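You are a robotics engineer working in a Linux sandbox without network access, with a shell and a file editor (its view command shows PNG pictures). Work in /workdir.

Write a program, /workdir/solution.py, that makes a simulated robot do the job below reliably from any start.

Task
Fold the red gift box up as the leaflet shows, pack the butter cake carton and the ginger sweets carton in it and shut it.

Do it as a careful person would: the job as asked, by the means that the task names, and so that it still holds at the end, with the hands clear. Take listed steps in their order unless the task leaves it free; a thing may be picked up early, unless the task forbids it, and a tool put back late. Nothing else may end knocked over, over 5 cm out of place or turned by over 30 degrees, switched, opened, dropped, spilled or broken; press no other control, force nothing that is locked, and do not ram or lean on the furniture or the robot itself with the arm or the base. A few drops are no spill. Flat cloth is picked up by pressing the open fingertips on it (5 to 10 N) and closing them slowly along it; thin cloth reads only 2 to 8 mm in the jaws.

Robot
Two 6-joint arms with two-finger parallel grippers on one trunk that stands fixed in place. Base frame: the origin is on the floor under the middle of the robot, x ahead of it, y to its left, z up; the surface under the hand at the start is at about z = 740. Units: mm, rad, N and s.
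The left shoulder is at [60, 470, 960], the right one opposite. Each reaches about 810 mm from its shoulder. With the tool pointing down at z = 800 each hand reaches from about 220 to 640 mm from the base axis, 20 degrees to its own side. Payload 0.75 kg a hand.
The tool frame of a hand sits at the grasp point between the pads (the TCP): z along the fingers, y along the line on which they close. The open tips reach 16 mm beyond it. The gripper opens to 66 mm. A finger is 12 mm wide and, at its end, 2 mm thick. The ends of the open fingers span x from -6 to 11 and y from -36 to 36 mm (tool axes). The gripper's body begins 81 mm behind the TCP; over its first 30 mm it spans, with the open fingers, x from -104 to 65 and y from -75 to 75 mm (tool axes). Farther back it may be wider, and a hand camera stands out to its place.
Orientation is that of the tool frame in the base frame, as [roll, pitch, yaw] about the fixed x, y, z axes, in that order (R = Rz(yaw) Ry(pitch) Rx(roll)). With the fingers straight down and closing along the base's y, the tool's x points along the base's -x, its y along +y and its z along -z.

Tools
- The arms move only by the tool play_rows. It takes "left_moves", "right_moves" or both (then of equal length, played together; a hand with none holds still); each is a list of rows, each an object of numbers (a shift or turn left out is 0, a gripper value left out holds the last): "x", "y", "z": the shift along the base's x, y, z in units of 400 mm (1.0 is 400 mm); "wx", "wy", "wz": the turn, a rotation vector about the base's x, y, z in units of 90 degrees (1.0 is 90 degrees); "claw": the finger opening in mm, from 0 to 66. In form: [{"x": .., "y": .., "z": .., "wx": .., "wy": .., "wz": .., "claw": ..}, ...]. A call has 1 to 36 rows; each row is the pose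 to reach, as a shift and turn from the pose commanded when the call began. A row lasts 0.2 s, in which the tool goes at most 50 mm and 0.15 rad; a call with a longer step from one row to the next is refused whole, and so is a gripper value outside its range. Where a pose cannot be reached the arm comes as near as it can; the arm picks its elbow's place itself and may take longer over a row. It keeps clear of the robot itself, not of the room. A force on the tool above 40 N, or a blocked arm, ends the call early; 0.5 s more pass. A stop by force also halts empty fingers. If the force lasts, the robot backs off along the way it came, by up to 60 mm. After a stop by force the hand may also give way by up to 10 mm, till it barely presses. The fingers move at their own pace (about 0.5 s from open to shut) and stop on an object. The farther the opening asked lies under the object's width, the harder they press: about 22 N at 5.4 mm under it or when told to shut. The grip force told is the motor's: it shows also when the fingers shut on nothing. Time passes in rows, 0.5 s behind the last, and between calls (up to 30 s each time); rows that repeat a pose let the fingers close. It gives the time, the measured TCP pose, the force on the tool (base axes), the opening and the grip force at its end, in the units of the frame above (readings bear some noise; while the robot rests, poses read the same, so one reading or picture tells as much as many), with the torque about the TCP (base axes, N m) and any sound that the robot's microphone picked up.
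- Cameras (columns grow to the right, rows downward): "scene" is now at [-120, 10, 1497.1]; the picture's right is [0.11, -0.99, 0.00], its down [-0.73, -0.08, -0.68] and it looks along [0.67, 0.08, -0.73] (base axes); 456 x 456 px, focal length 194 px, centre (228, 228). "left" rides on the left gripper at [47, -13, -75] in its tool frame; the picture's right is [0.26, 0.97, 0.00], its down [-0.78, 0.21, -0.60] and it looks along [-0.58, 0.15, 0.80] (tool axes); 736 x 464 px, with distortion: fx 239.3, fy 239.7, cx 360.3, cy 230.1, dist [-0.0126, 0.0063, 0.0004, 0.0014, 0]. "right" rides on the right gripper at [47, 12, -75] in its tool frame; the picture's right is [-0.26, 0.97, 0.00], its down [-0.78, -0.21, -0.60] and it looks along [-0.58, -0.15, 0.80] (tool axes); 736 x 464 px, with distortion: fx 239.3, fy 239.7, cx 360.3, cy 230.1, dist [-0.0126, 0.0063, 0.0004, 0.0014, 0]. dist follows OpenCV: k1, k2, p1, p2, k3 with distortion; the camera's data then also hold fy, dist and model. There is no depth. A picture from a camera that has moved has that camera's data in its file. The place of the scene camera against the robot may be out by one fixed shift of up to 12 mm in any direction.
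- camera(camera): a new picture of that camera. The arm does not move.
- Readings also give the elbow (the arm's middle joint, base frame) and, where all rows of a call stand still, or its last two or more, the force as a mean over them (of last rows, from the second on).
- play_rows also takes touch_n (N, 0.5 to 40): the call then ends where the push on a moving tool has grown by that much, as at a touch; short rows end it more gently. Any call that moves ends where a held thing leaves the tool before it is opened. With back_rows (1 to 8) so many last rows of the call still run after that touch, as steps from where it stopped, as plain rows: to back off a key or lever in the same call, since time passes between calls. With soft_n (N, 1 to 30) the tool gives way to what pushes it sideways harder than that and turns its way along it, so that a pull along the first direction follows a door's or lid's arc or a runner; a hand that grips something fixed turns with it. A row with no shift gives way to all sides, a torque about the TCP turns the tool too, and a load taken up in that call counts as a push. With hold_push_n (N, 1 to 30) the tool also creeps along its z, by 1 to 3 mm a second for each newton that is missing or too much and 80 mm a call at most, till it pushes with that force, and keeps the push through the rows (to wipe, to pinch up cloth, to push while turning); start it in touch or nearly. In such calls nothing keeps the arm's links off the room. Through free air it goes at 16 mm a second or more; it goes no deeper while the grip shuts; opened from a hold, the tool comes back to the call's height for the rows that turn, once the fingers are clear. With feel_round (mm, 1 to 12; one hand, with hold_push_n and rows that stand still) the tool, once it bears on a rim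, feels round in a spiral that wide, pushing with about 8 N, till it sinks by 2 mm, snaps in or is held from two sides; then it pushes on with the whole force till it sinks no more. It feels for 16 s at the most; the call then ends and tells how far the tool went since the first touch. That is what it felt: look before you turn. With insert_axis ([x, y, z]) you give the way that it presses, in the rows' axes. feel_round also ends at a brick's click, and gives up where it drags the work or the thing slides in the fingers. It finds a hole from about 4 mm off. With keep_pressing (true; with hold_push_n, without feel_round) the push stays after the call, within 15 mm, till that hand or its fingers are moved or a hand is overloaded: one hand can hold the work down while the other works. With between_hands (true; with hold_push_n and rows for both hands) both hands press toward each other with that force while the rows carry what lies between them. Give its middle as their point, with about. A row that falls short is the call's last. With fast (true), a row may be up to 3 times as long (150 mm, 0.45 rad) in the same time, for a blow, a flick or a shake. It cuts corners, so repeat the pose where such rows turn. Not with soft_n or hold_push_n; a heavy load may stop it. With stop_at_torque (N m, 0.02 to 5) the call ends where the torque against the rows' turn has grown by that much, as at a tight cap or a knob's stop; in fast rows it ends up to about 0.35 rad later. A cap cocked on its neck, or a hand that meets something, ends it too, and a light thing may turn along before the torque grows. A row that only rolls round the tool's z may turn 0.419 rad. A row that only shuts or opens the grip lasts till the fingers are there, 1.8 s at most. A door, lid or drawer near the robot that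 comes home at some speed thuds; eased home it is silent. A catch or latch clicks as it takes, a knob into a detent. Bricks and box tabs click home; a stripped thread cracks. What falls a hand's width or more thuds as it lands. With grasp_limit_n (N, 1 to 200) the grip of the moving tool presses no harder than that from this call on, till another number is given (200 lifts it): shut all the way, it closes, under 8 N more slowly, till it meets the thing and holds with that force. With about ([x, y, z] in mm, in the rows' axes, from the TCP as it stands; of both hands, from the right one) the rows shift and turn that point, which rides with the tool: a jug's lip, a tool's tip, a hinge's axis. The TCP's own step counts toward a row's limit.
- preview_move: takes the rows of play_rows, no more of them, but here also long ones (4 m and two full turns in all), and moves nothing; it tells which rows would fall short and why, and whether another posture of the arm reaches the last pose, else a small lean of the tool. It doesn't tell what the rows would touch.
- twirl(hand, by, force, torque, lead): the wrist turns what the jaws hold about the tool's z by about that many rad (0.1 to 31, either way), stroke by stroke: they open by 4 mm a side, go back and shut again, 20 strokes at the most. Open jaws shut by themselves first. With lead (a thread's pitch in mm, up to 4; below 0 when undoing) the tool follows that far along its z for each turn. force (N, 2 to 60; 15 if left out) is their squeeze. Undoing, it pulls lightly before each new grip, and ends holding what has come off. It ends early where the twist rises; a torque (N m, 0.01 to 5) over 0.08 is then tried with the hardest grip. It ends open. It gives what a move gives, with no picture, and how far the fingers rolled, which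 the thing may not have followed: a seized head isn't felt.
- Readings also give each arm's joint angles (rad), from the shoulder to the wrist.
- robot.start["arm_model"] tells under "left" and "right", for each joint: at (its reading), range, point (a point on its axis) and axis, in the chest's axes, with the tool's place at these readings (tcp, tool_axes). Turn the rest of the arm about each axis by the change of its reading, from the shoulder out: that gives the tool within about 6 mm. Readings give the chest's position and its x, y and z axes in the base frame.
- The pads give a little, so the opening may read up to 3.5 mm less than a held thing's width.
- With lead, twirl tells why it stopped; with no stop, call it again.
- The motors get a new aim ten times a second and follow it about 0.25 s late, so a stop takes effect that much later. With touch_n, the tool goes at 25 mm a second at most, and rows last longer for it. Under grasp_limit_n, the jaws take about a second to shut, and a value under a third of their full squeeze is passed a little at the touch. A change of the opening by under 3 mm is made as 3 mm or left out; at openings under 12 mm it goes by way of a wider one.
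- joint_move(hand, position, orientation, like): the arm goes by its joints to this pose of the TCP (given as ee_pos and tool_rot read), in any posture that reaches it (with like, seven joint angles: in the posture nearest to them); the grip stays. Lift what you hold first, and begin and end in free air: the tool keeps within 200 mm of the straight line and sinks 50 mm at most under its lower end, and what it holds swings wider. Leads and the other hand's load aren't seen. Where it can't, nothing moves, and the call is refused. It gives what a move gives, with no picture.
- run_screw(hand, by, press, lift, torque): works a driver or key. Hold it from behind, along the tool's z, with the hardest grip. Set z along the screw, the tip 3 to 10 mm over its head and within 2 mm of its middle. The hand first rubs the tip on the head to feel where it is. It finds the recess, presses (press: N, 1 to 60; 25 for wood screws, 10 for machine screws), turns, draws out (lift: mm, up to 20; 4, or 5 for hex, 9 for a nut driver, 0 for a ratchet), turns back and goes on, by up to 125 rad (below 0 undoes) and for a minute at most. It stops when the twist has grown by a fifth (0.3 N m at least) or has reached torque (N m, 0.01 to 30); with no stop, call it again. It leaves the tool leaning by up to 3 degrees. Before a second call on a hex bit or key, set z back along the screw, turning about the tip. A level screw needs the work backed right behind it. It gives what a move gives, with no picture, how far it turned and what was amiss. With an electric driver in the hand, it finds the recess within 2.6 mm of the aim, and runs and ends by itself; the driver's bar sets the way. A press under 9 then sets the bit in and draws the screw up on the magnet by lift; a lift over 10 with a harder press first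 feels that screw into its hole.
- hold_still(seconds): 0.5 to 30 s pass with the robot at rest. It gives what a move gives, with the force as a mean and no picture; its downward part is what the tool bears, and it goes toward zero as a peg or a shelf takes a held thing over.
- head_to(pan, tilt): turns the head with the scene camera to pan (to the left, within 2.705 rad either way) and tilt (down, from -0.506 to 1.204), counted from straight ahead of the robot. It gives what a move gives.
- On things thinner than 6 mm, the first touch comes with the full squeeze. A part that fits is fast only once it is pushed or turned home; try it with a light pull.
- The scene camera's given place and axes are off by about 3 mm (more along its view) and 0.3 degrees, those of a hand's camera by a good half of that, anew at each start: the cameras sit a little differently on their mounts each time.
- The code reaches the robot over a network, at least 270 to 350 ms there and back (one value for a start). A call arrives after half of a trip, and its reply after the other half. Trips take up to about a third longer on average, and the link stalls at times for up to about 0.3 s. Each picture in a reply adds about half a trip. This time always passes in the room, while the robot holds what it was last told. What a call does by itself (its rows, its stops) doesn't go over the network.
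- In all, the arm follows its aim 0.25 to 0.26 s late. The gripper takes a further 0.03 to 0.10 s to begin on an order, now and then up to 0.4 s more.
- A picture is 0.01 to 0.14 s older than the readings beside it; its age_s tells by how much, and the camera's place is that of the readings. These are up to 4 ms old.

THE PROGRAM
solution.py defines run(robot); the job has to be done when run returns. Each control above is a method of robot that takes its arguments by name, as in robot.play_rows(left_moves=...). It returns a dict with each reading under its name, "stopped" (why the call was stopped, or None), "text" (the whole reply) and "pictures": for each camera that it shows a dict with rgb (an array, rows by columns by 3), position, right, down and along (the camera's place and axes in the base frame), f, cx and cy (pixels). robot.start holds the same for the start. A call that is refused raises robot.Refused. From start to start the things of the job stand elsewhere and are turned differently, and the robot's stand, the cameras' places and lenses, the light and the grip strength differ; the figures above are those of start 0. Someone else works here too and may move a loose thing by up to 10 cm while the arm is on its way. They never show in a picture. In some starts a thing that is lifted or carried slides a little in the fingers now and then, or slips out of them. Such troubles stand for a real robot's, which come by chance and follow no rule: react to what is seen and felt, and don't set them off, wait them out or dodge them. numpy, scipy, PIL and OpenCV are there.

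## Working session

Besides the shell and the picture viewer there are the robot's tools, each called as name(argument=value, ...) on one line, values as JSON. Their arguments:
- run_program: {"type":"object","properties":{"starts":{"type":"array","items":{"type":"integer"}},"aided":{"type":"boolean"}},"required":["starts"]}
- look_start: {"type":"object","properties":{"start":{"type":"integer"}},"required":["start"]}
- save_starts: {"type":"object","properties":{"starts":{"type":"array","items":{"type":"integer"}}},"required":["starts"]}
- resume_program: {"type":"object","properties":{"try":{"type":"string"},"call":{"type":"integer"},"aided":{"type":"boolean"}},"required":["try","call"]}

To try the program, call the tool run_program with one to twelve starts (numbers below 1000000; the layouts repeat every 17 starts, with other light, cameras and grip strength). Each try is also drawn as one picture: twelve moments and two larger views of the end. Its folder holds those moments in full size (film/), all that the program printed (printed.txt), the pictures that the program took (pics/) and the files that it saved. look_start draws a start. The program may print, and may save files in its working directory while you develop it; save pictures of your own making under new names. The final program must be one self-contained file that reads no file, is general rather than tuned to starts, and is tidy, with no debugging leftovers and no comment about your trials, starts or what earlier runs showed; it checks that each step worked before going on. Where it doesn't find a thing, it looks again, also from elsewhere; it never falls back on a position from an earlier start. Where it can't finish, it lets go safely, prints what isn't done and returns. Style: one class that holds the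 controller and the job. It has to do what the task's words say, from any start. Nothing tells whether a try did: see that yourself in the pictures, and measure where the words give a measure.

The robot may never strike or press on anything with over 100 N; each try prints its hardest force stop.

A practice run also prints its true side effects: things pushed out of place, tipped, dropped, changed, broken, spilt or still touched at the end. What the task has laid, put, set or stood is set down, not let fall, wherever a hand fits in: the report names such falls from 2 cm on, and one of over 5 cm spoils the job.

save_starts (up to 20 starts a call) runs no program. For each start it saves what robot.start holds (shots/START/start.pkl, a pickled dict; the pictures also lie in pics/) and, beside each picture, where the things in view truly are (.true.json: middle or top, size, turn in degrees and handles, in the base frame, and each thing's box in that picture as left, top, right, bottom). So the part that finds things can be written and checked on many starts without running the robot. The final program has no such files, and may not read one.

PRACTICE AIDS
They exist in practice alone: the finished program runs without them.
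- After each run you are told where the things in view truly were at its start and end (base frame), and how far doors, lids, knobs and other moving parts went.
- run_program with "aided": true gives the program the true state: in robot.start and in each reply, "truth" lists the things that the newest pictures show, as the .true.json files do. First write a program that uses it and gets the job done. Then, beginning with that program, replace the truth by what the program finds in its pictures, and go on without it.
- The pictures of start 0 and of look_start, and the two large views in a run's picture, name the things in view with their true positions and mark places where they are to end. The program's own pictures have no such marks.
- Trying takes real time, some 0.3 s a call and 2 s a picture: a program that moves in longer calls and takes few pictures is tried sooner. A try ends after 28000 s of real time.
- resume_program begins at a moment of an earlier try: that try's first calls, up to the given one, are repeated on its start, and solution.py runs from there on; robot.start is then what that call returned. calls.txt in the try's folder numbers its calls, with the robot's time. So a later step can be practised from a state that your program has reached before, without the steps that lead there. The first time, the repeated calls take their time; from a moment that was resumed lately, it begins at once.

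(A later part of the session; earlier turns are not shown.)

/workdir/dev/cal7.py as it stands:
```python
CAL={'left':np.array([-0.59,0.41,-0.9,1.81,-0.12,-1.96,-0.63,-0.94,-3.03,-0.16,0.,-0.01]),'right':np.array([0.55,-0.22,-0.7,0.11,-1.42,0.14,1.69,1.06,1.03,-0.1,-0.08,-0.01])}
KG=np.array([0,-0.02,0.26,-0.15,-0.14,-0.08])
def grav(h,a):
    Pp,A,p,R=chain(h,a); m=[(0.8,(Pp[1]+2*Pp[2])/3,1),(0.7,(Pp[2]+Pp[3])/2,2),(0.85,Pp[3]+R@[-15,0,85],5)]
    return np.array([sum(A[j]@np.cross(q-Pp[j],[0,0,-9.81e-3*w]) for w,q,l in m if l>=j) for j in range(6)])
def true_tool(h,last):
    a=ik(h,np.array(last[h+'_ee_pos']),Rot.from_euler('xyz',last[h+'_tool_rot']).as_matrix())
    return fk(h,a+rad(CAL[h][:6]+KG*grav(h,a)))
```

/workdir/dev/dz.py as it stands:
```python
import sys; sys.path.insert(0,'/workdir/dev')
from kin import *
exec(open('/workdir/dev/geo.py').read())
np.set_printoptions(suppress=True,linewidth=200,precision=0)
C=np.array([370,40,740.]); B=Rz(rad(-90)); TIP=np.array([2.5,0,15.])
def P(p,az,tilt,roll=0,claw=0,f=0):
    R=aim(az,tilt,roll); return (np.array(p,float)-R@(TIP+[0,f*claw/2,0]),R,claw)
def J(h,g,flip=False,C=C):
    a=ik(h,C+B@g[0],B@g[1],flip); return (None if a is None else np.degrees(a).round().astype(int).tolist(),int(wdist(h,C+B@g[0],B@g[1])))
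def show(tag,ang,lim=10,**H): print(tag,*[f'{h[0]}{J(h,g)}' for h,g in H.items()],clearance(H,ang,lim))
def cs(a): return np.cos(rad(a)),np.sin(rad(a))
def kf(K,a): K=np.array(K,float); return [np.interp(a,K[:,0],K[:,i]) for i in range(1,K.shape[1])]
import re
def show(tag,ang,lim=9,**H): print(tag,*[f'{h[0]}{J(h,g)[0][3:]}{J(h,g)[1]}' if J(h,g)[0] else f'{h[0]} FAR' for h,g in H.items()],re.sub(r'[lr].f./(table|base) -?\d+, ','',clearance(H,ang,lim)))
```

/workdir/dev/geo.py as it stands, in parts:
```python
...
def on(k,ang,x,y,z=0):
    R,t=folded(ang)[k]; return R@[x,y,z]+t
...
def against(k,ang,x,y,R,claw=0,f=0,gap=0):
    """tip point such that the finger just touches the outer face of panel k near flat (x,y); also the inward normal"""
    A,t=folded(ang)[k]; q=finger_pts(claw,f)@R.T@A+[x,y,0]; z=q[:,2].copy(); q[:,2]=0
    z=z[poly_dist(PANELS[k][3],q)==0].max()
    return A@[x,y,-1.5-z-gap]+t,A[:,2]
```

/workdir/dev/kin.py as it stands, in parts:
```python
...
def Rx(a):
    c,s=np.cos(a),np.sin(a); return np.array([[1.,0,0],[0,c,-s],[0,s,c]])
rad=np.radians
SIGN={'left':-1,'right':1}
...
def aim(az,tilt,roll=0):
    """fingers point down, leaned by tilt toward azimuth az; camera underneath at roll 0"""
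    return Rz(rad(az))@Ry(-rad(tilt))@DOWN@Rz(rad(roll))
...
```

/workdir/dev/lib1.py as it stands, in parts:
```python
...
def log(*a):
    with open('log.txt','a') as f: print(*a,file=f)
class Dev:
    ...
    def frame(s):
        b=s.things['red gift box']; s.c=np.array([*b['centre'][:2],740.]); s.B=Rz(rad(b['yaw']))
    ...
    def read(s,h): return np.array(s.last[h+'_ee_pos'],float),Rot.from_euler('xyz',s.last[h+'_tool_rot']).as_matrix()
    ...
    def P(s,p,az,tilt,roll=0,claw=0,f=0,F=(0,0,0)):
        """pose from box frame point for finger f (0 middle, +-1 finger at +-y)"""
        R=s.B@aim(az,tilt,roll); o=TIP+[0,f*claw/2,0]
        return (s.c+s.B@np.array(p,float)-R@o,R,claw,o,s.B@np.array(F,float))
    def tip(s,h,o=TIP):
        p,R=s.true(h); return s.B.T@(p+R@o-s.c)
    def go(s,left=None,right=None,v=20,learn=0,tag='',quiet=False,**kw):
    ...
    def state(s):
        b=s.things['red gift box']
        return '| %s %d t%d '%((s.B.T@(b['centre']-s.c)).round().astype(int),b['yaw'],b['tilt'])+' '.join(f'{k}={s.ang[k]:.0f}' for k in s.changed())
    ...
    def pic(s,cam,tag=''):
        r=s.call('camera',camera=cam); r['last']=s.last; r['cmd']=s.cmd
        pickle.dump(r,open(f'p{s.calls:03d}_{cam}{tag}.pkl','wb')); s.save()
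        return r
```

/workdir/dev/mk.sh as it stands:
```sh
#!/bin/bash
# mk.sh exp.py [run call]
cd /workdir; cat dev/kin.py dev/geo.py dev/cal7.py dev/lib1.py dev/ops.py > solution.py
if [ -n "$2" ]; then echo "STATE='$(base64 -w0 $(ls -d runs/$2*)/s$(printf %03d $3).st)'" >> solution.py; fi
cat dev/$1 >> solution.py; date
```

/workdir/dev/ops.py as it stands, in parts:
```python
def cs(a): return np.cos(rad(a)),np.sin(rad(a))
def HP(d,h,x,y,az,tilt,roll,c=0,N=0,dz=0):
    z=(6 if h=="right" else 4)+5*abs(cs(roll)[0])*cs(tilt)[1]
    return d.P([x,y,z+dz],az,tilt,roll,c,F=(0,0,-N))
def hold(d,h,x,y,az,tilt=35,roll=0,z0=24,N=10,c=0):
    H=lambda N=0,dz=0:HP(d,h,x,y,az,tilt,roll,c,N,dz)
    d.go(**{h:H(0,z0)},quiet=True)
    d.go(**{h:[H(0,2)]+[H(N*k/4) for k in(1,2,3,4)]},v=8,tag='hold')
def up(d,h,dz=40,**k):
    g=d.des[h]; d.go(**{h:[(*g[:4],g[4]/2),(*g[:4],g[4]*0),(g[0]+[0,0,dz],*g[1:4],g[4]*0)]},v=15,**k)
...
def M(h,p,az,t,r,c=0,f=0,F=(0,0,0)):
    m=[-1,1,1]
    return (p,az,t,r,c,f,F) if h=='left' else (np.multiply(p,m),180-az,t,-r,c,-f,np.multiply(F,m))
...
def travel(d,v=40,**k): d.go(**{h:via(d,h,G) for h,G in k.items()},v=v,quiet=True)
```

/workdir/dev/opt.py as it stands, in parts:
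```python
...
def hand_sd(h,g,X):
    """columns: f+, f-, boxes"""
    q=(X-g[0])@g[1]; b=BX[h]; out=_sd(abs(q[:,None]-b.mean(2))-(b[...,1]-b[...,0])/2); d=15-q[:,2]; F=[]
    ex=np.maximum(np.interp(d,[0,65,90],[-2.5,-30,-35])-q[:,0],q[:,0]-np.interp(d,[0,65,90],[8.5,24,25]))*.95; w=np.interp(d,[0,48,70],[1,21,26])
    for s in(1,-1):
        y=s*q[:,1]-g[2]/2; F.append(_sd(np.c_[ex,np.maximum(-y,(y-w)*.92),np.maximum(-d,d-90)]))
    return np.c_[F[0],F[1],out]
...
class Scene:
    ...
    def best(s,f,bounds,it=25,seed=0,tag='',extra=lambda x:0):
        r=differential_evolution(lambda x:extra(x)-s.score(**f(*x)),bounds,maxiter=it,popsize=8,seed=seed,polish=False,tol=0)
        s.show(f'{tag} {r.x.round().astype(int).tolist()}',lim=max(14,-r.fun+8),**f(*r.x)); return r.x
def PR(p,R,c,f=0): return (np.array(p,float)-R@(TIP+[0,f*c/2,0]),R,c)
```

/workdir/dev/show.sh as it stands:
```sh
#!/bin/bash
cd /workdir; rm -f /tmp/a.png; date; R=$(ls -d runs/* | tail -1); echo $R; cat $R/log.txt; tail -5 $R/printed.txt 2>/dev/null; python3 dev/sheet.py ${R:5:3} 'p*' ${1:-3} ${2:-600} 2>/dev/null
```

```bash
cd /workdir; cat > /tmp/o1.py <<'E'
exec(open('/workdir/dev/opt.py').read())
import sys
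ang=dict(F=89,B=90,L=-16,lfe=90,lbe=90,rfe=90,rbe=90,lo=90,lt=75,li=105)
S=Scene(ang,C=[380,20,740],ok=[r'l\.f./(lo|lt|li|lfe|lbe)',r'r\.f./(lo|lt|li|lfe|lbe)'])
from scipy.optimize import brentq
def slope(R,c):
    ff=1 if (R[:,1][2]<0) else -1
    e=np.array([[sx,ff*sy,-1] for sx in(-.42,.24) for sy in(.08,.42)])@R.T; return np.degrees(np.arctan2(e[:,2],e[:,0])).min()
SL=float(sys.argv[1])
def f(y,ph,yp,az,r,c):
    L=PR([-90,y,42],Rx(rad(ph))@aim(0,0,-90),10)
    t=brentq(lambda t:slope(aim(az,t,r),c)-SL,35,89); f.t=t
    R=aim(az,t,r); ff=1 if (R[:,1][2]<0) else -1
    g=PR([-96,yp,72],R,c,ff)
    X=np.c_[np.full(60,-87.),np.linspace(-53,53,60),np.full(60,67.)]
    for _ in range(2): g=(g[0]-[0,0,hand_sd('right',g,X)[:,:2].min()-1.5],g[1],g[2])
    return dict(left=L,right=g)
for seed,rb in enumerate([(-90,0),(0,90),(-50,50)]): S.best(f,[(-45,45),(0,50),(-45,45),(140,220),rb,(0,66)],it=40,seed=seed); print(round(f.t))
E
(python3 /tmp/o1.py 5 > /tmp/o1a & python3 /tmp/o1.py 11 > /tmp/o1b; wait; cat /tmp/o1a /tmp/o1b)
```

```text
 [-12, 39, 20, 172, -42, 1] l[64, 39, -116] r[99, 26, -158] l.f-/F 3, r.rail/L 3, r.rail/l.rail 4, l.f+/F 5, l.rail/r.d405 6, r.cam/L 7
60
 [4, 17, -40, 141, 49, 65] l[20, 42, -68] r[-113, 19, 173] r.f-/F 3, l.rail/r.f- 5, r.f-/l.rail 5, r/limit 7, l.d405/T 8
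60
 [-14, 38, 17, 174, -41, 1] l[62, 39, -113] r[97, 27, -156] l.f-/F 2, r.rail/L 4, r.rail/l.rail 5, l.f+/F 5, l.rail/r.d405 5, r.cam/L 8
61
 [-17, 35, 6, 182, -50, 10] l[57, 38, -109] r[68, 34, -142] l.f-/F 2, r.cam/L 3, l.rail/r.d405 4, r.f+/l.f- 4, l.f+/F 5, r.rail/L 10
53
 [37, 2, -33, 143, 19, 43] l[1, 59, -46] r[-120, 17, 149] l.mount/T -3, l.d405/T -1, l.f-/L 0, l.f+/lw 0, l.rail/L 3, r.f-/F 10, l.motor/lw 10
59
 [-15, 37, 8, 180, -50, 11] l[59, 38, -111] r[69, 32, -141] r.rail/l.rail 3, l.f-/F 3, r.cam/L 3, l.f-/r.f+ 3, l.f+/F 5, r.rail/L 9
54
```

```bash
cd /workdir; cat > /tmp/o1.py <<'E'
exec(open('/workdir/dev/opt.py').read())
import sys
ang=dict(F=89,B=90,L=-12,lfe=90,lbe=90,rfe=90,rbe=90,lo=90,lt=75,li=105,ro=90,rt=81,ri=99)
S=Scene(ang,C=[380,0,740],ok=[r'l\.f./(lo|lt|li|lfe|lbe)',r'r\.f./(lo|lt|li|lfe|lbe|base)'])
Z=float(sys.argv[1])
def f(y,ph,yp,az,t,r,c):
    L=PR([-90,y,44],Rx(rad(ph))@aim(0,0,-90),10)
    R=aim(az,t,r); ff=1 if ((R[:,1][2] if Z<10 else R[:,1][0])<0) else -1
    return dict(left=L,right=PR([-81,yp,Z],R,c*(Z>10),ff))
for seed,rb in enumerate([(-180,-90),(-90,0),(0,90),(90,180)]): S.best(f,[(-45,45),(0,50),(-45,45),(110,230),(25,80),rb,(0,66)],it=35,seed=seed)
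E
(python3 /tmp/o1.py 7 > /tmp/o1a & python3 /tmp/o1.py 32 > /tmp/o1b; wait; cat /tmp/o1a /tmp/o1b)
```

```text
 [-36, 8, -4, 173, 52, -96, 5] l[8, 50, -61] r[97, 24, 146] l.rail/r.rail 1, r.cam/B 3, r.rail/base 3, r.rail/l.f- 3, r.motor/F 4, r/table 4, r.mount/F 4
 [-2, 32, 23, 183, 50, -83, 20] l[47, 40, -97] r[73, 35, 175] r.cam/B 0, r.motor/B 1, r.d405/F 3, r.f-/L 5, r.rail/L 5, r.f+/B 5, r/limit 5
 [-27, 26, -15, 180, 50, 8, 60] l[36, 40, -89] r[83, 28, -101] r.rail/F -2, l.rail/r.rail 0, r.d405/l.d405 3, r.cam/F 3, l.f-/F 4, r.motor/F 5, l.f+/F 6
 [-24, 27, -19, 193, 42, 107, 30] l[39, 40, -91] r[54, 41, 17] r.d405/L -2, r.mount/L -2, l.rail/r.cam 4, r.rail/l.f- 4, l.f-/F 4, l.f+/F 6, r.cam/F 10
 [-30, 25, 2, 157, 46, -126, 65] l[35, 41, -88] r[96, 9, 129] l.f-/F 1, l.rail/r.rail 2, r.rail/l.rail 3, l.f+/F 4, r.mount/F 6, r.cam/L 6, r.rail/F 7
 [0, 33, 20, 192, 44, -74, 38] l[49, 40, -99] r[56, 43, -166] r.motor/L 1, r.cam/L 2, r.f+/L 6, r.rail/B 6, r.f-/L 6, r.f-/l.f- 10, l.f-/r.f- 10
 [-22, 36, -39, 195, 56, 4, 5] l[55, 41, -107] r[81, 44, -112] l.rail/r.rail 0, l.f-/F 1, r.rail/F 1, r.rail/l.rail 2, r.f+/F 2, l.f+/F 4, r.cam/F 8
 [-30, 19, -15, 191, 48, 106, 34] l[25, 43, -77] r[69, 39, 2] r.d405/L -2, r.mount/L -1, l.f-/F 5, l.f+/F 7, l.f-/r.f+ 8, r.cam/l.rail 8
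```

```bash
cd /workdir; cat runs/051*/log.txt | cut -c1-150
cat > dev/e35.py <<'E'
def run(robot):
    d=Dev(robot); P=d.P; d.frame()
    def G(l,tag,v=5,**k):
        d.go(left=l,v=v,quiet=True,**k); A=d.ang
        log(d.calls,tag,[A[k] for k in('lo','lt','li','F','B')],on('li',A,-223.4,0)[::2],d.tip('left'),d.state()[:20],d.last['left_gripper_width'],d.last['left_gripper_force'],d.last['left_contact_force'])
    def U(x,z,t,c,w=None,N=0):
        R=d.B@Rx(rad(22))@aim(0,t,-90); o=TIP+[0,-(c if w is None else w)/2,0]
        return (d.c+d.B@np.array([x,-5,z])-R@o,R,c,o,np.array([0,0,-N]))
    G([U(-74,26,0,24,N=2),U(-74,24,-20,35,N=2)],'tilt',4)
    G([U(-76,24,-20,0,31,N=4)]*3,'pinch')
    G([U(-79,24,-14,0,25,N=4)]*2,'-14',3)
    G([U(-82,24,-8,0,18,N=4)]*2,'-8',3)
    G([U(-85,24,-2,0,11,N=4)]*2,'-2',3)
    G([U(-85,24,3,0,10,N=4)]*2,'3',3)
    G([U(-85,24,-6,0,12,N=10)]*2,'-6',3)
    G([U(-85,24,-14,0,18,N=12)]*2,'-14',3)
    G([U(-85,24,-14,22,N=4)]*3,'open',3)
    G([U(-75,24,-14,36)]*3,'open',3)
E
```

```text
145 55 [87.6, 92.2, 31.8, 89.3, 91.2, 89.4, 89.4] [-37.8  32.9] [-70.2  64. ] | [0 0 1] -99 t0 40.3
146 47 [88.3, 95.7, 37.6, 89.3, 91.2, 89.4, 89.4] [-43.3  24. ] [-69.9  60.8] | [0 0 1] -99 t0 40.3
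147 40 [88.6, 97.8, 41.8, 89.3, 91.2, 89.4, 89.5] [-47.9  18.8] [-69.9  58.4] | [0 0 1] -99 t0 40.2
148 rel [88.5, 96.9, 39.9, 89.3, 91.2, 89.4, 89.4] [-45.8  21. ] [-70.1  58.5] | [0 0 1] -99 t0 40.2
149 lift [50.1, 55.2, 35.9, 89.4, 91.3, 89.4, 87.6] [-84.9  94.2] [-149.6   78.9] | [0 0 2] -99 t0 43.2
150 up [82.5, 55.1, 35.8, 89.4, 91.3, 89.4, 89.2] [-36.6  75.5] [-75.6  81.8] | [0 0 2] -99 t0 39.4
151 on [86.9, 74.0, 45.1, 89.4, 91.3, 89.4, 89.4] [-36.1  40.2] [-67.4  61.3] | [0 0 2] -99 t0 32.5
152 b [87.9, 79.1, 71.5, 89.4, 91.3, 89.4, 89.4] [-57.5  14.6] [-67.   39.1] | [0 0 1] -99 t0 29.9
153 d [89.0, 84.8, 81.4, 89.3, 91.2, 89.4, 89.5] [-72.2   6.9] [-74.5  29.9] | [0 0 1] -99 t0 21.4
154 e [89.0, 84.8, 81.5, 89.3, 91.2, 89.4, 89.5] [-72.3   6.9] [-76.2  29. ] | [0 0 1] -99 t0 18.7
155 e2 [89.0, 84.5, 81.9, 89.3, 91.2, 89.4, 89.5] [-72.4   6.9] [-76.9  28.9] | [0 0 1] -99 t0 18.6
156 f [89.8, 79.3, 88.7, 89.2, 91.1, 89.6, 89.5] [-74.1   6.8] [-78.9  29. ] | [0 0 1] -99 t0 17.0
157 full [89.8, 78.7, 89.5, 89.2, 91.1, 89.6, 89.5] [-74.3   6.9] [-84.2  28.8] | [0 0 1] -99 t0 16.8
158 push [89.3, 78.9, 90.0, 89.2, 91.1, 89.6, 89.5] [-75.1   6.9] [-84.6  28.6] | [0 0 1] -99 t0 16.6
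159 open [89.0, 80.9, 87.1, 89.3, 91.2, 89.6, 89.5] [-74.1   6.9] [-73.9  22.6] | [0 0 1] -99 t0 30.7
```

```bash
cd /workdir; dev/mk.sh e35.py 051 154; python3 dev/fake.py | tail -3
```

```text
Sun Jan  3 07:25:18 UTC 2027
ok []
```

resume_program(try="051_start7", call=154, aided=true)

```text
start 7: the program ran to its end; ended at 374 s after 10 calls; force stops 0; side effects: month box right front ear is still touched; month box right back ear is still touched; month box right dust is still touched; picture: runs/053_start7/film.png
truly, at the start (base frame, mm): red gift box middle [339.0, 1.0, 741.0], turned -92.0 degrees; butter cake carton middle [371.0, 411.0, 750.0], turned -48.0 degrees; red gift box inside top [343.0, 1.0, 743.0], turned -92.0 degrees; ginger sweets carton middle [403.0, -257.0, 749.0], turned -180.0 degrees; red gift box right outer wall middle [334.0, -124.0, 741.0], turned to -0.0 degrees (shut 90.0, open 0.0); red gift box right wall top middle [333.0, -158.0, 741.0], turned to 0.0 degrees (shut 90.0, open 0.0); red gift box right back ear middle [421.0, -117.0, 741.0], turned to 0.0 degrees (shut 90.0, open 0.0); red gift box right front ear middle [248.0, -110.0, 741.0], turned to -0.0 degrees (shut 90.0, open 0.0); red gift box right inner wall middle [331.0, -193.0, 741.0], turned to 0.0 degrees (shut 90.0, open 0.0); red gift box back wall middle [427.0, -2.0, 741.0], turned to -0.0 degrees (shut 90.0, open 0.0); red gift box front wall middle [251.0, 5.0, 741.0], turned to 0.0 degrees (shut 90.0, open 0.0); red gift box left outer wall middle [344.0, 126.0, 741.0], turned to -0.0 degrees (shut 90.0, open 0.0); red gift box left wall top middle [345.0, 161.0, 741.0], turned to 0.0 degrees (shut 90.0, open 0.0);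 red gift box left inner wall middle [346.0, 195.0, 741.0], turned to 0.0 degrees (shut 90.0, open 0.0); red gift box left front ear middle [257.0, 120.0, 741.0], turned to -0.0 degrees (shut 90.0, open 0.0); red gift box right lid wing middle [510.0, -111.0, 741.0], turned to 0.0 degrees (shut 90.0, open 0.0)
truly, at the end (base frame, mm): red gift box middle [392.0, 34.0, 741.0], turned -99.0 degrees; butter cake carton middle [371.0, 411.0, 750.0], turned -48.0 degrees; red gift box inside top [396.0, 33.0, 743.0], turned -99.0 degrees; ginger sweets carton middle [403.0, -257.0, 749.0], turned -180.0 degrees; red gift box left outer wall middle [406.0, 126.0, 773.0], turned to 90.2 degrees (shut 90.0, open 0.0); red gift box left inner wall middle [405.0, 119.0, 775.0], turned to 99.6 degrees (shut 90.0, open 0.0); red gift box left wall top middle [406.0, 123.0, 805.0], turned to 79.6 degrees (shut 90.0, open 0.0); red gift box left back ear middle [436.0, 118.0, 771.0], turned to 89.8 degrees (shut 90.0, open 0.0); red gift box right front ear middle [347.0, -47.0, 772.0], turned to 95.6 degrees (shut 90.0, open 0.0); red gift box right back ear middle [409.0, -59.0, 771.0], turned to 91.6 degrees (shut 90.0, open 0.0); red gift box right outer wall middle [373.0, -89.0, 742.0], turned to 0.1 degrees (shut 90.0, open 0.0); red gift box right lid wing middle [446.0, -81.0, 858.0], turned to -2.0 degrees (shut 90.0, open 0.0); red gift box right wall top middle [368.0, -124.0, 742.0], turned to 0.2 degrees (shut 90.0, open 0.0); red gift box front wall middle [336.0, 43.0, 773.0], turned to 89.8 degrees (shut 90.0, open 0.0); red gift box back wall middle [447.0, 26.0, 773.0], turned to 91.2 degrees (shut 90.0, open 0.0); red gift box left lid wing middle [479.0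, 127.0, 857.0], turned to -5.7 degrees (shut 90.0, open 0.0)
truly, parts that move: red gift box right outer wall turns from 90 (shut) to 0 (open) degrees: -0 at the start, -0 to 0.1 on the way, 0.1 at the end; red gift box right wall top turns from 90 (shut) to 0 (open) degrees: 0 at the start, 0 to 0.2 on the way, 0.2 at the end; red gift box right back ear turns from 90 (shut) to 0 (open) degrees: 0 at the start, 0 to 91.8 on the way, 91.6 at the end; red gift box right front ear turns from 90 (shut) to 0 (open) degrees: -0 at the start, -0 to 95.8 on the way, 95.6 at the end; red gift box right inner wall turns from 90 (shut) to 0 (open) degrees: 0 at the start, 0 to 0 on the way, -0 at the end; red gift box back wall turns from 90 (shut) to 0 (open) degrees: -0 at the start, -0 to 91.3 on the way, 91.2 at the end; red gift box front wall turns from 90 (shut) to 0 (open) degrees: 0 at the start, 0 to 89.8 on the way, 89.8 at the end; red gift box left outer wall turns from 90 (shut) to 0 (open) degrees: -0 at the start, -0 to 90.4 on the way, 90.2 at the end
```

```bash
cd /workdir; dev/show.sh
```

```text
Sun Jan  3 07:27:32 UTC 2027
runs/053_start7
155 tilt [89.0, 87.4, 77.6, 89.3, 91.2] [-71.   7.] [-87.5  -8.3  27.3] | [0 0 1] -99 t0 lt= 35.6 0.6 [-5.3, 7.5, 4.0]
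156 pinch [90.4, 69.4, 110.6, 89.7, 91.2] [-86.9   6.5] [-91.9  -7.5  27.8] | [2 0 1] -99 t0 rfe 20.4 20.2 [-8.1, 13.2, 14.9]
157 -14 [90.4, 69.2, 110.8, 89.8, 91.2] [-86.9   6.6] [-89.4  -7.   27.2] | [2 0 1] -99 t0  14.4 21.0 [5.0, -9.0, 2.6]
158 -8 [90.4, 69.1, 110.9, 89.8, 91.3] [-86.9   6.6] [-87.5  -6.8  26. ] | [2 0 1] -99 t0  10.1 15.3 [2.9, -9.9, 1.4]
159 -2 [90.3, 69.0, 111.0, 89.8, 91.2] [-86.9   6.6] [-86.7  -7.   25.6] | [2 0 1] -99 t0  8.5 20.7 [5.3, -11.3, 0.7]
160 3 [90.0, 68.8, 111.2, 89.8, 91.2] [-87.    6.7] [-86.8  -6.6  25.3] | [2 0 1] -99 t0  8.6 20.8 [4.4, -12.5, 1.7]
161 -6 [90.3, 74.5, 105.7, 89.8, 91.2] [-86.9   6. ] [-87.   -6.6  24.8] | [2 0 1] -99 t0 lt= 9.2 20.8 [-8.2, 7.1, 16.4]
162 -14 [90.4, 79.2, 101.1, 89.8, 91.2] [-86.9   5.4] [-89.6  -6.2  23.9] | [2 0 1] -99 t0 lt= 14.8 20.7 [-4.7, 8.5, 14.4]
!! ['heard: click, click']
163 open [90.3, 79.6, 100.7, 89.8, 91.2] [-86.9   5.4] [-93.3 -10.1  16. ] | [2 0 1] -99 t0  23.2 3.2 [8.2, -15.4, -5.9]
164 open [90.2, 79.6, 99.6, 89.8, 91.2] [-85.8   5.4] [-94.5  -9.2  17.9] | [2 0 1] -99 t0 li= 35.8 0.1 [-1.3, 2.1, -6.2]
```

```bash
cd /workdir; cat dev/e17.py; sed -n 1,14p dev/e18.py; grep -l . runs/0{29,30,31,32,33}*/log.txt | while read f; do echo $f; head -9 $f | cut -c1-130; done
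```

```text
def run(robot):
    d=Dev(robot); P=d.P; d.frame(); h='left'; go=lambda w,**kw:d.go(**{h:w},**kw)
    def W(o,s,ins=0,Fr=0,Ft=0,dp=(0,0,0),t=14):
        A={'lo':o,'lt':s/2,'li':s/2}; co,si=cs(o+s)
        E=on('li',A,-223.4,0,-1.5); u=aim(0,t)[:,2] if o+s<90-t else np.array([co,0,-si])
        return P(*M(h,E+ins*u+dp,0,t,-90,66,1,F=Fr*np.array([co,0,-si])+Ft*np.array([si,0,co])))
    up(d,'right',15); hold(d,'right',80,10,107,3,-180,c=56,N=12,z0=12); d.frame()
    go([W(0,0,dp=(-9,0,40)),W(0,0,dp=(-9,0,12))],v=25,quiet=True)
    go([W(0,0,dp=(-8,0,0)),W(0,0,0,3),W(0,0,0,5)],v=4,tag='push')
    go([W(a*.1,a*.9,0,5,min(1.5,a/10)) for a in(5,10,15,20,30)],v=5,tag='lift')
    go([W(6,40,0,3,1.5),W(10,50,3,1,1.5),W(14,62,12,0,1.5)],v=6,tag='lift')
    go([W(20,75,14,0,2),W(30,85,14,0,2),W(45,90,14,0,2)],v=8,tag='more')
    go([W(30,70,14),W(20,40,14),W(15,35,14,dp=(-10,0,0)),W(15,35,dp=(-40,0,40))],v=12,tag='off')
    d.pic('scene')
    def V(o,s,r,t,c,N=0,dp=(0,0,0)):
        co,si=cs(o+s); return P(*M(h,on('li',{'lo':o,'lt':s/2,'li':s/2},-163.1-r,0,-1.5)+dp,0,t,-90,c,-1,F=N*np.array([si,0,co])))
    o,s=d.ang['lo'],d.ang['lt']+d.ang['li']
    if o+s<45: return
    go([V(o,s,33,30,50,dp=(-45,0,45)),V(o,s,33,50,50,dp=(-15,0,0))],v=20,quiet=True)
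    go([V(o,s,33,50,50),V(45,70,33,50,50,2),V(70,90,35,50,50,3)],v=8,tag=70)
    go([V(88,95,36,30,50,3)],v=6,tag=90); d.pic('scene');d.pic('right')
    go([V(90,115,38,22,46,3),V(90,135,40,14,38,2)],v=6,tag=135)
    go([V(90,160,42,5,24,1),V(90,180,42,0,13,0)],v=4,tag=180);d.pic('right')
    g=P(*M(h,[-90,0,22],0,0,-90,4)); go([g,g,g],tag='pinch');d.pic('right')
    g=P(*M(h,[-90,0,22],0,0,-90,40)); go([g,g,P(*M(h,[-90,0,90],0,0,-90,66))],tag='open');d.pic('right');d.pic('left')
def run(robot):
    d=Dev(robot); P=d.P; d.frame(); h='left'; go=lambda w,**kw:d.go(**{h:w},**kw)
    def W(o,s,ins=0,Fr=0,Ft=0,dp=(0,0,0),t=14):
        A={'lo':o,'lt':s/2,'li':s/2}; co,si=cs(o+s)
        E=on('li',A,-223.4,0,-1.5); u=aim(0,t)[:,2] if o+s<90-t else np.array([co,0,-si])
        return P(*M(h,E+ins*u+dp,0,t,-90,66,1,F=Fr*np.array([co,0,-si])+Ft*np.array([si,0,co])))
    s=d.ang['lt']+d.ang['li']
    go([W(0,s,dp=(-12,0,25)),W(0,s,12,dp=(-10,0,0))],v=15,quiet=True)
    go([W(0,s,12,1),W(2,25,12,2,1),W(6,40,12,2,1.5),W(14,62,14,0,1.5)],v=7,tag='lift')
    go([W(20,75,14,0,2),W(30,85,14,0,2),W(45,90,14,0,2)],v=8,tag='more')
    go([W(30,70,14),W(20,40,14),W(15,35,14,dp=(-10,0,0)),W(15,35,dp=(-40,0,40))],v=12,tag='off')
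    d.pic('scene')
    def V(o,s,r,t,c,N=0,dp=(0,0,0)):
        co,si=cs(o+s); return P(*M(h,on('li',{'lo':o,'lt':s/2,'li':s/2},-163.1-r,0,-1.5)+dp,0,t,-90,c,-1,F=N*np.array([si,0,co])))
runs/029_start7/log.txt
96  R [56.4 24.3 10.8] e [  4.8  -1.6 -10.4] F [-2  1 -6] | [ 1 -1  1] -96 t0 F=69 B=68 lfe=90 rfe=-10 lbe=86 rbe=-14
98 hold R [81.1 10.8  7.1] e [1.1 0.8 0.8] F [ 2 -2 23] | [0 0 1] -96 t0 F=69 B=68 lfe=90 rfe=-10 lbe=86 rbe=-14
100 push L [-223.4   -0.5    1. ] e [-0.  -0.5  1. ] F [-14 -12   8] | [0 0 1] -96 t0 F=69 B=68 lfe=90 rfe=-10 lbe=86 rbe=-14
101 lift L [-215.3   -0.7   34.4] e [ 0.4 -0.7 -1.1] F [-9 -1 -5] | [0 0 1] -96 t0 F=69 B=68 lfe=90 rfe=-10 lbe=86 rbe=-14 lt=15 l
102 lift L [-168.7   -0.7   69. ] e [ 3.7 -0.7  0.9] F [ -6 -11   2] | [0 0 1] -96 t0 F=69 B=68 lfe=90 rfe=-10 lbe=86 rbe=-14 lt=1
103 more L [-103.2   -2.5   84.3] e [ 3.  -2.5 -2.4] F [ -8 -10   1] | [0 0 1] -96 t0 F=69 B=68 L=-15 lfe=90 rfe=-10 lbe=86 rbe=-1
104 off L [-241.5   -0.9  105.1] e [-1.7 -0.9 -1.6] F [ 3  5 -5] | [0 0 1] -96 t0 F=69 B=68 rfe=-10 lbe=86 rbe=-14 lt=1 li=11
runs/030_start7/log.txt
107 lift L [-171.8    0.    65.5] e [ 0.1  0.  -0.6] F [-3 -1 -5] | [0 0 1] -96 t0 F=69 B=68 lfe=90 rfe=-10 lbe=86 rbe=-14 lo=19 l
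108 more L [-105.4   -0.1   85.3] e [ 0.8 -0.1 -1.3] F [ -9 -10   1] | [0 0 1] -96 t0 F=69 B=68 lfe=90 rfe=-10 lbe=86 rbe=-14 lo=5
109 off L [-240.6   -0.7  104.9] e [-0.8 -0.7 -1.7] F [ 3  6 -5] | [0 0 1] -96 t0 F=69 B=68 rfe=-10 lbe=86 rbe=-14 lo=22 lt=8 li=3
112 70 L [-78.4  -1.7  78.8] e [ 1.2 -1.7 -1.5] F [-5 -7  6] | [0 0 1] -96 t0 F=69 B=68 lfe=90 rfe=-10 lbe=87 rbe=-14 lo=84 lt=18 
113 90 L [-55.3  -0.2  67.4] e [-0.7 -0.2 -1.5] F [-4 -6  1] | [0 0 1] -96 t0 F=69 B=68 lfe=110 rfe=-10 lbe=109 rbe=-14 lo=97 lt=2
116 135 L [-53.8   2.5  50.2] e [ 3.8  2.5 10.3] F [ -8 -12  14] | [0 0 1] -96 t0 F=69 B=68 lfe=107 rfe=-10 lbe=106 rbe=-14 lo=96 
117 180 L [-70.    2.6  45.3] e [15.   2.6 22.8] F [ -8 -15  23] | [0 0 1] -96 t0 F=69 B=68 lfe=97 rfe=-10 lbe=97 rbe=-13 lo=93 lt
119 pinch L [-76.7   2.6  45. ] e [13.3  2.6 23. ] F [-10 -18  24] | [0 0 1] -96 t0 F=69 B=68 lfe=96 rfe=-10 lbe=96 rbe=-13 lo=92 
!! ["left hand out of reach, approached as far as the arm can: row 1 (row 1: the arm can't take that pose from this posture; short
runs/031_start7/log.txt
68.8 -> 76.2 -> 76.5
76.5 -> 81.7 -> 81.1
81.1 -> 88.4 -> 81.1
81.1 -> 92.4 -> 81.1
81.1 -> 69.6 -> 69.3
69.3 -> 61.8 -> 63.8
63.8 -> 41.3 -> 63.5
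63.5 -> 70.5 -> 70.7
70.7 -> 84.1 -> 80.9
runs/032_start7/log.txt
111 F L [-58.8 -83.2 105.8] e [1.2 0.4 0.4] F [ 0  1 -7] | [0 0 1] -96 t0 F=81 B=68 lfe=90 rfe=-10 lbe=86 rbe=-14 lo=22 lt=8 li=33
runs/033_start7/log.txt
114 B L [-156.3   87.2   69.7] e [-0.3 -1.5 -5.9] F [ 3 17 -7] | [1 4 1] -99 t0 F=81 B=80 rfe=-10 lbe=86 rbe=-13 lo=21 lt=8 li=33 
116 80 L [-69.6  -2.1  81.5] e [ 0.6 -2.1 -0.4] F [-5 -9  4] | [1 4 1] -99 t0 F=81 B=80 lfe=90 rfe=-10 lbe=89 rbe=-13 lo=87 lt=16 
117 90 L [-56.8   1.4  65.9] e [-0.5  1.4  0.4] F [ -7 -11   5] | [1 4 1] -99 t0 F=81 B=80 lfe=92 rfe=-10 lbe=92 rbe=-13 lo=91 lt=
118 140 L [-63.9   1.8  39.4] e [-1.4  1.8 -0.9] F [ -6 -11   3] | [1 4 1] -99 t0 F=81 B=80 lfe=90 rfe=-10 lbe=89 rbe=-13 lo=89 lt
119 160 L [-70.6   1.4  33.7] e [1.7 1.4 3.7] F [ -5 -10   9] | [1 4 1] -99 t0 F=81 B=80 lfe=90 rfe=-10 lbe=90 rbe=-13 lo=90 lt=27
120 180 L [-80.2   1.6  28.6] e [4.9 1.6 4.9] F [ -6 -10   7] | [1 4 1] -99 t0 F=81 B=80 lfe=90 rfe=-10 lbe=90 rbe=-13 lo=90 lt=46
121 pinch L [-88.5   2.2  27.3] e [1.5 2.2 5.3] F [-11 -11  12] | [1 4 1] -99 t0 F=81 B=80 lfe=90 rfe=-10 lbe=90 rbe=-13 lo=90 lt=
```

```bash
cd /workdir; cat >> dev/ops.py <<'E'
def flap(d,h):
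    go=lambda w,**kw:d.go(**{h:w},**kw)
    def W(o,s,ins=0,Fr=0,Ft=0,dp=(0,0,0),t=14):
        A={'lo':o,'lt':s/2,'li':s/2}; co,si=cs(o+s)
        E=on('li',A,-223.4,0,-1.5); u=aim(0,t)[:,2] if o+s<90-t else np.array([co,0,-si])
        return d.P(*M(h,E+ins*u+dp+[0,0,2*(h=='right')],0,t,-90,66,1,F=Fr*np.array([co,0,-si])+Ft*np.array([si,0,co])))
    travel(d,**{h:[W(0,0,dp=(-9,0,120))]})
    go([W(0,0,dp=(-9,0,40)),W(0,0,dp=(-9,0,12))],v=25,quiet=True)
    go([W(0,0,dp=(-8,0,0)),W(0,0,0,3),W(0,0,0,5)],v=4,tag='push')
    go([W(a*.1,a*.9,0,5,min(1.5,a/10)) for a in(5,10,15,20,30)],v=5,tag='lift')
    go([W(5,42,0,5,1.5),W(8,55,0,4,1.5)],v=5,tag='lift')
    go([W(8,55,0,0,0,dp=(-8,0,8)),W(3,25,dp=(-15,0,25))],v=10,tag='off')
    o=d.ang[h[0]+'o']; s=d.ang[h[0]+'t']+d.ang[h[0]+'i']
    go([W(o,s,12,dp=(-10,0,0))],v=15,quiet=True)
    go([W(o,s,12,1),W(6,40,12,2,1.5),W(14,62,14,0,1.5)],v=7,tag='lift')
    go([W(20,75,14,0,2),W(30,85,14,0,2),W(45,90,14,0,2)],v=8,tag='more')
    go([W(30,70,14),W(20,40,14),W(15,35,14,dp=(-10,0,0)),W(15,35,dp=(-40,0,40))],v=12,tag='off')
def II(d,h,x,z,N,H=0,t=77): return d.P(*M(h,[x,0,z],0,t,0,40,F=(H,0,-N)))
def roll(d,h):
    k=h[0]; P=lambda *a,**kw:d.P(*M(h,*a,**kw)); I=lambda *a:II(d,h,*a); m=np.array([-SIGN[h],1,1])
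    def G(l,tag,v=5):
        d.go(**{h:l},v=v,quiet=True); A=d.ang
        log(d.calls,tag,[A[n] for n in(k+'o',k+'t',k+'i','F','B',k+'fe',k+'be')],d.tip(h,d.des[h][3])[::2],d.state()[:19],d.last[h+'_gripper_width'])
    def U(x,z,t,N=0,c=None,w=None):
        c=(x+95.5)/cs(t)[0] if c is None else c; R=d.B@Rx(rad(22))@aim(*M(h,[0,0,0],0,t,-90)[1:4]); o=TIP+[0,SIGN[h]*(c if w is None else w)/2,0]
        return (d.c+d.B@(m*[x,-5,z])-R@o,R,c,o,np.array([0,0,-N]))
    def V(o,a,b,r,t,N=0,dp=(0,0,0)):
        p,n=against('li',{'lo':o,'lt':a,'li':b},-163.1-r,0,aim(0,t,0),40); return P(p+dp,0,t,0,40,F=N*n)
    o=21,8,33
    travel(d,**{h:[P([-230,0,130],0,50,0,40)]})
    d.go(**{h:[V(*o,25,55,dp=(-45,0,25)),V(*o,25,55,dp=(-12,0,0))]},v=25,quiet=True)
    G([V(*o,25,55),V(50,16,40,25,62,1),V(75,17,42,22,70,2),V(88,18,45,18,77,3)],90,10)
    G([I(-76,80,6,2),I(-74,74,12,1),I(-73,68,16,1,62)],16,4)
    G([I(-73,65,20,1,55),I(-74,62,20,1,47),I(-76,60,20,1,40)],40,4)
    G([I(-76,62,10,0,40),I(-76,72,3,0,45),I(-85,92,0,0,55),I(-135,92,0,0,60),P([-165,0,90],0,55,-30,40),U(-150,80,50,c=45)],'lift',14)
    G([U(-125,78,50,c=45),U(-100,85,50,c=45),U(-75,80,48,1,c=38),U(-66,66,28,4)],'on',6)
    G([U(-65,56,22,6),U(-66,48,15,7),U(-70,42,8,7),U(-74,32,0,4,24)],'d',4)
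    G([U(-74,24,-20,2,35)],'tilt',4)
    G([U(-78,24,-20,4,0,28)]*3,'pinch')
    for i in range(2):
        G([U(-85,24,-20,2,24),U(-85,24,3,2,14)],'back',4); G([U(-85,24,3,4,0,10)]*3,'shut')
        G([U(-85,24,-6,10,0,12),U(-85,24,-16,12,0,18)],'rock',3)
    G([U(-85,24,-14,4,24)]*3,'open',3)
    G([U(-75,24,0,0,30),U(-75,100,0,0,30)],'out',12)
E
cat > dev/e36.py <<'E'
def run(robot):
    d=Dev(robot); P=d.P; d.frame()
    R=d.B@Rx(rad(22))@aim(0,0,-90); U=lambda z:(d.c+d.B@[-90,-5,z]-R@TIP,R,36,TIP,np.zeros(3))
    d.go(left=[U(24),U(100)],v=12,tag='out'); up(d,'right',70)
    travel(d,right=[P([220,0,130],180,14,90,66)])
    travel(d,left=[HP(d,'left',-30,0,73,8,180,40,dz=90)]); d.frame(); hold(d,'left',-30,0,73,8,180,c=40,N=12,z0=12); d.frame()
    flap(d,'right'); d.pic('scene')
    up(d,'left',100); d.frame(); I=lambda *a:II(d,'left',*a)
    travel(d,left=[I(-120,130,0,0,60)]); d.go(left=[I(-78,85,0,0,70)],quiet=True)
    d.go(left=[I(-78,72,4,0,70),I(-78,70,12,0,70),I(-78,70,20,0,70)],v=4,tag='ridge'); d.go(left=I(-78,70,12,0,70),tag='ridge'); d.frame()
    roll(d,'right'); d.pic('scene')
    I=lambda *a:II(d,'right',*a); d.frame()
    travel(d,right=[I(-120,130,0,0,60)]); d.go(right=[I(-78,85,0,0,70)],quiet=True)
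    d.go(right=[I(-78,72,4,0,70),I(-78,70,12,0,70),I(-78,70,20,0,70)],v=4,tag='ridge')
    up(d,'right',60); up(d,'left',60); d.pic('scene')
E
dev/mk.sh e36.py 053 164; python3 dev/fake.py | tail -3
```

```text
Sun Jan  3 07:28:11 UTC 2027
194 near singular right 1.0
207 near singular right 2.0
ok ['fast joint right [ 52.9  28.7 111.  101.7  -0.2 -46.9]\n', 'fast joint right [ 54.   29.1 108.7 148.7  -5.5 -92.9]\n']
```

resume_program(try="053_start7", call=164, aided=true)

```text
start 7: the program ran to its end; ended at 507 s after 48 calls; force stops 0; side effects: none; picture: runs/054_start7/film.png
truly, at the start (base frame, mm): red gift box middle [339.0, 1.0, 741.0], turned -92.0 degrees; butter cake carton middle [371.0, 411.0, 750.0], turned -48.0 degrees; red gift box inside top [343.0, 1.0, 743.0], turned -92.0 degrees; ginger sweets carton middle [403.0, -257.0, 749.0], turned -180.0 degrees; red gift box right outer wall middle [334.0, -124.0, 741.0], turned to -0.0 degrees (shut 90.0, open 0.0); red gift box right wall top middle [333.0, -158.0, 741.0], turned to 0.0 degrees (shut 90.0, open 0.0); red gift box right back ear middle [421.0, -117.0, 741.0], turned to 0.0 degrees (shut 90.0, open 0.0); red gift box right front ear middle [248.0, -110.0, 741.0], turned to -0.0 degrees (shut 90.0, open 0.0); red gift box right inner wall middle [331.0, -193.0, 741.0], turned to 0.0 degrees (shut 90.0, open 0.0); red gift box back wall middle [427.0, -2.0, 741.0], turned to -0.0 degrees (shut 90.0, open 0.0); red gift box front wall middle [251.0, 5.0, 741.0], turned to 0.0 degrees (shut 90.0, open 0.0); red gift box left outer wall middle [344.0, 126.0, 741.0], turned to -0.0 degrees (shut 90.0, open 0.0); red gift box left wall top middle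 [345.0, 161.0, 741.0], turned to 0.0 degrees (shut 90.0, open 0.0); red gift box left inner wall middle [346.0, 195.0, 741.0], turned to 0.0 degrees (shut 90.0, open 0.0); red gift box left front ear middle [257.0, 120.0, 741.0], turned to -0.0 degrees (shut 90.0, open 0.0); red gift box right lid wing middle [510.0, -111.0, 741.0], turned to 0.0 degrees (shut 90.0, open 0.0)
truly, at the end (base frame, mm): red gift box middle [381.0, 40.0, 741.0], turned -107.0 degrees; butter cake carton middle [371.0, 411.0, 750.0], turned -48.0 degrees; red gift box inside top [384.0, 39.0, 743.0], turned -107.0 degrees; ginger sweets carton middle [403.0, -257.0, 749.0], turned -180.0 degrees; red gift box left wall top middle [408.0, 126.0, 804.0], turned to 93.3 degrees (shut 90.0, open 0.0); red gift box right lid wing middle [416.0, -81.0, 858.0], turned to -1.5 degrees (shut 90.0, open 0.0); red gift box left lid wing middle [481.0, 119.0, 857.0], turned to -5.6 degrees (shut 90.0, open 0.0); red gift box left inner wall middle [407.0, 123.0, 773.0], turned to 86.1 degrees (shut 90.0, open 0.0); red gift box left outer wall middle [409.0, 129.0, 773.0], turned to 89.6 degrees (shut 90.0, open 0.0); red gift box left front ear middle [378.0, 135.0, 771.0], turned to 89.5 degrees (shut 90.0, open 0.0); red gift box right front ear middle [324.0, -37.0, 771.0], turned to 89.2 degrees (shut 90.0, open 0.0); red gift box right back ear middle [382.0, -57.0, 771.0], turned to 84.2 degrees (shut 90.0, open 0.0); red gift box left back ear middle [437.0, 117.0, 771.0], turned to 89.5 degrees (shut 90.0, open 0.0); red gift box right inner wall middle [330.0, -119.0, 789.0], turned to 9.0 degrees (shut 90.0, open 0.0); red gift box lid middle [447.0, 19.0, 858.0], turned to -16.2 degrees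 (shut 90.0, open 0.0); red gift box right outer wall middle [343.0, -79.0, 747.0], turned to 10.1 degrees (shut 90.0, open 0.0)
truly, parts that move: red gift box right outer wall turns from 90 (shut) to 0 (open) degrees: -0 at the start, -0 to 43.8 on the way, 10.1 at the end; red gift box right wall top turns from 90 (shut) to 0 (open) degrees: 0 at the start, 0 to 100.9 on the way, 54.7 at the end; red gift box right back ear turns from 90 (shut) to 0 (open) degrees: 0 at the start, 0 to 126.5 on the way, 84.2 at the end; red gift box right front ear turns from 90 (shut) to 0 (open) degrees: -0 at the start, -0 to 120.8 on the way, 89.2 at the end; red gift box right inner wall turns from 90 (shut) to 0 (open) degrees: 0 at the start, 0 to 23.3 on the way, 9 at the end; red gift box back wall turns from 90 (shut) to 0 (open) degrees: -0 at the start, -0 to 91.3 on the way, 91.2 at the end; red gift box front wall turns from 90 (shut) to 0 (open) degrees: 0 at the start, 0 to 91.2 on the way, 91 at the end; red gift box left outer wall turns from 90 (shut) to 0 (open) degrees: -0 at the start, -0 to 90.4 on the way, 89.6 at the end
```

```bash
cd /workdir; dev/show.sh | cut -c1-190
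```

```text
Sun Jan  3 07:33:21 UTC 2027
runs/054_start7
165 out L [-89.8  -3.9  98.4] e [ 0.2  1.1 -1.6] F [ 0 -1 -7] | [0 0 1] -99 t0 li=100
166  R [ 89.2   1.6 116.8] e [ 1.2  1.9 -4.2] F [ 2 -1 -6] | [0 0 1] -99 t0 L=-17 rfe=91 rbe=88 lo=90 rw=-2
171 hold L [-32.5  -0.1   4.6] e [-2.5 -0.1 -0.1] F [-1 -2 22] | [-1  0  1] -99 t0 
174 push R [222.    0.1   4.1] e [-1.4  0.1  2.1] F [17 -8 10] | [0 0 1] -99 t0 
175 lift R [215.5  -0.3  35.1] e [-0.2 -0.3 -2.5] F [10 -2 -6] | [0 0 1] -99 t0 ro=2 rt=13 ri=13
176 lift R [187.5  -3.4  65.9] e [-2.4 -3.4 -3.3] F [ 3 -2 -6] | [0 0 1] -99 t0 ro=-0 rt=12 ri=4
177 off R [230.5  -0.6  60.9] e [-1.2 -0.6  0.3] F [-10   7  -4] | [0 0 1] -99 t0 
179 lift R [171.8  -0.6  67.2] e [-0.1 -0.6 -0.9] F [13 -8  1] | [0 0 1] -99 t0 ro=16 rt=38 ri=18
180 more R [106.9  -1.6  85.3] e [ 0.7 -1.6 -3.4] F [14 -8  1] | [0 0 1] -99 t0 ro=43 rt=73
181 off R [239.6   0.7 108.2] e [-0.2  0.7 -0.5] F [-10   7  -4] | [0 0 1] -99 t0 rt=36 ri=6
183  L [-31.    1.   99.9] e [-2.   0.9 -4.8] F [-1 -1 -6] | [-2 -1  1] -99 t0 
186 ridge L [-76.3  -1.6  69.9] e [ 1.7 -1.6 -0.1] F [-7 -9 33] | [1 0 1] -99 t0 lo=90 lt=94 li=86 ro=17
187 ridge L [-76.2  -1.5  70. ] e [ 1.8 -1.5 -0. ] F [ -6 -14  25] | [1 0 1] -99 t0 
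190 90 [41.6, 100.9, 15.2, 89.4, 90.9, 91.1, 87.4] [81.6 80.3] | [0 1 1] -99 t0 ro 40.4
191 16 [43.1, 99.1, 19.4, 89.4, 90.6, 111.0, 115.3] [72.5 77.5] | [0 1 1] -99 t0 B= 40.3
192 40 [43.8, 95.7, 23.3, 89.4, 90.6, 120.8, 126.5] [70.6 75.2] | [0 1 1] -99 t0 rf 40.0
193 lift [-0.0, 36.1, 6.2, 89.3, 90.6, 91.2, 87.4] [150.3  79.9] | [0 1 1] -99 t0 rf 43.4
fast joint right [ 53.2  28.8 110.7 112.9  -0.4 -57.8]
fast joint right [ 54.3  29.2 108.4 147.9  -5.7 -92. ]
194 on [2.1, 77.6, 13.2, 89.3, 90.2, 91.1, 87.4] [71.4 57.6] | [ 0 -6  1] -104 t 33.8
195 d [3.9, 90.2, 15.4, 89.3, 90.2, 91.1, 87.4] [78.7 24.2] | [ -2 -11   1] -10 25.0
196 tilt [8.8, 54.8, 9.0, 89.3, 90.2, 91.1, 87.4] [76.2 17. ] | [ -2 -12   1] -10 35.8
197 pinch [8.8, 54.7, 9.0, 89.3, 90.7, 91.1, 89.5] [79.6 17.9] | [ -2 -12   2] -10 10.7
198 back [8.9, 54.7, 9.0, 89.3, 90.7, 89.5, 87.4] [87.  16.4] | [ -2 -11   1] -10 14.6
199 shut [8.9, 54.7, 9.0, 89.3, 90.7, 81.2, 82.4] [89.7 16.4] | [ -2 -11   1] -10 2.3
200 rock [8.9, 54.7, 9.0, 89.3, 91.2, 83.6, 83.8] [88.2 13.3] | [ -2 -11   1] -10 8.8
201 back [8.9, 54.7, 9.0, 89.3, 91.2, 83.6, 82.7] [87.9 16.4] | [ -2 -11   1] -10 15.1
202 shut [8.9, 54.7, 9.0, 89.3, 91.2, 79.0, 81.6] [90.2 16.7] | [ -2 -11   2] -10 2.2
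203 rock [8.9, 54.7, 9.0, 89.3, 91.2, 84.0, 84.4] [87.9 13.7] | [ -2 -11   1] -10 8.9
204 open [8.9, 54.7, 9.0, 89.3, 91.2, 84.1, 84.2] [88.8 10.3] | [ -2 -11   1] -10 23.8
205 out [8.9, 54.7, 9.0, 89.3, 91.2, 84.1, 84.2] [74.5 94.4] | [ -2 -11   1] -10 30.7
209 ridge R [80.1  2.2 66.1] e [ 2.1  2.2 -3.9] F [11 -3 31] | [0 0 1] -108 t0 F=91 rfe=87
210  R [ 78.   -0.4 128.6] e [ 0.  -0.4 -1.4] F [-8  5 -9] | [0 0 1] -108 t0 rfe=89
211  L [-75.4  -3.8 127.2] e [ 1.8 -2.  -2.8] F [ 1 10 -7] | [0 0 1] -107 t0 lo=90 lt=93 ro=10
```

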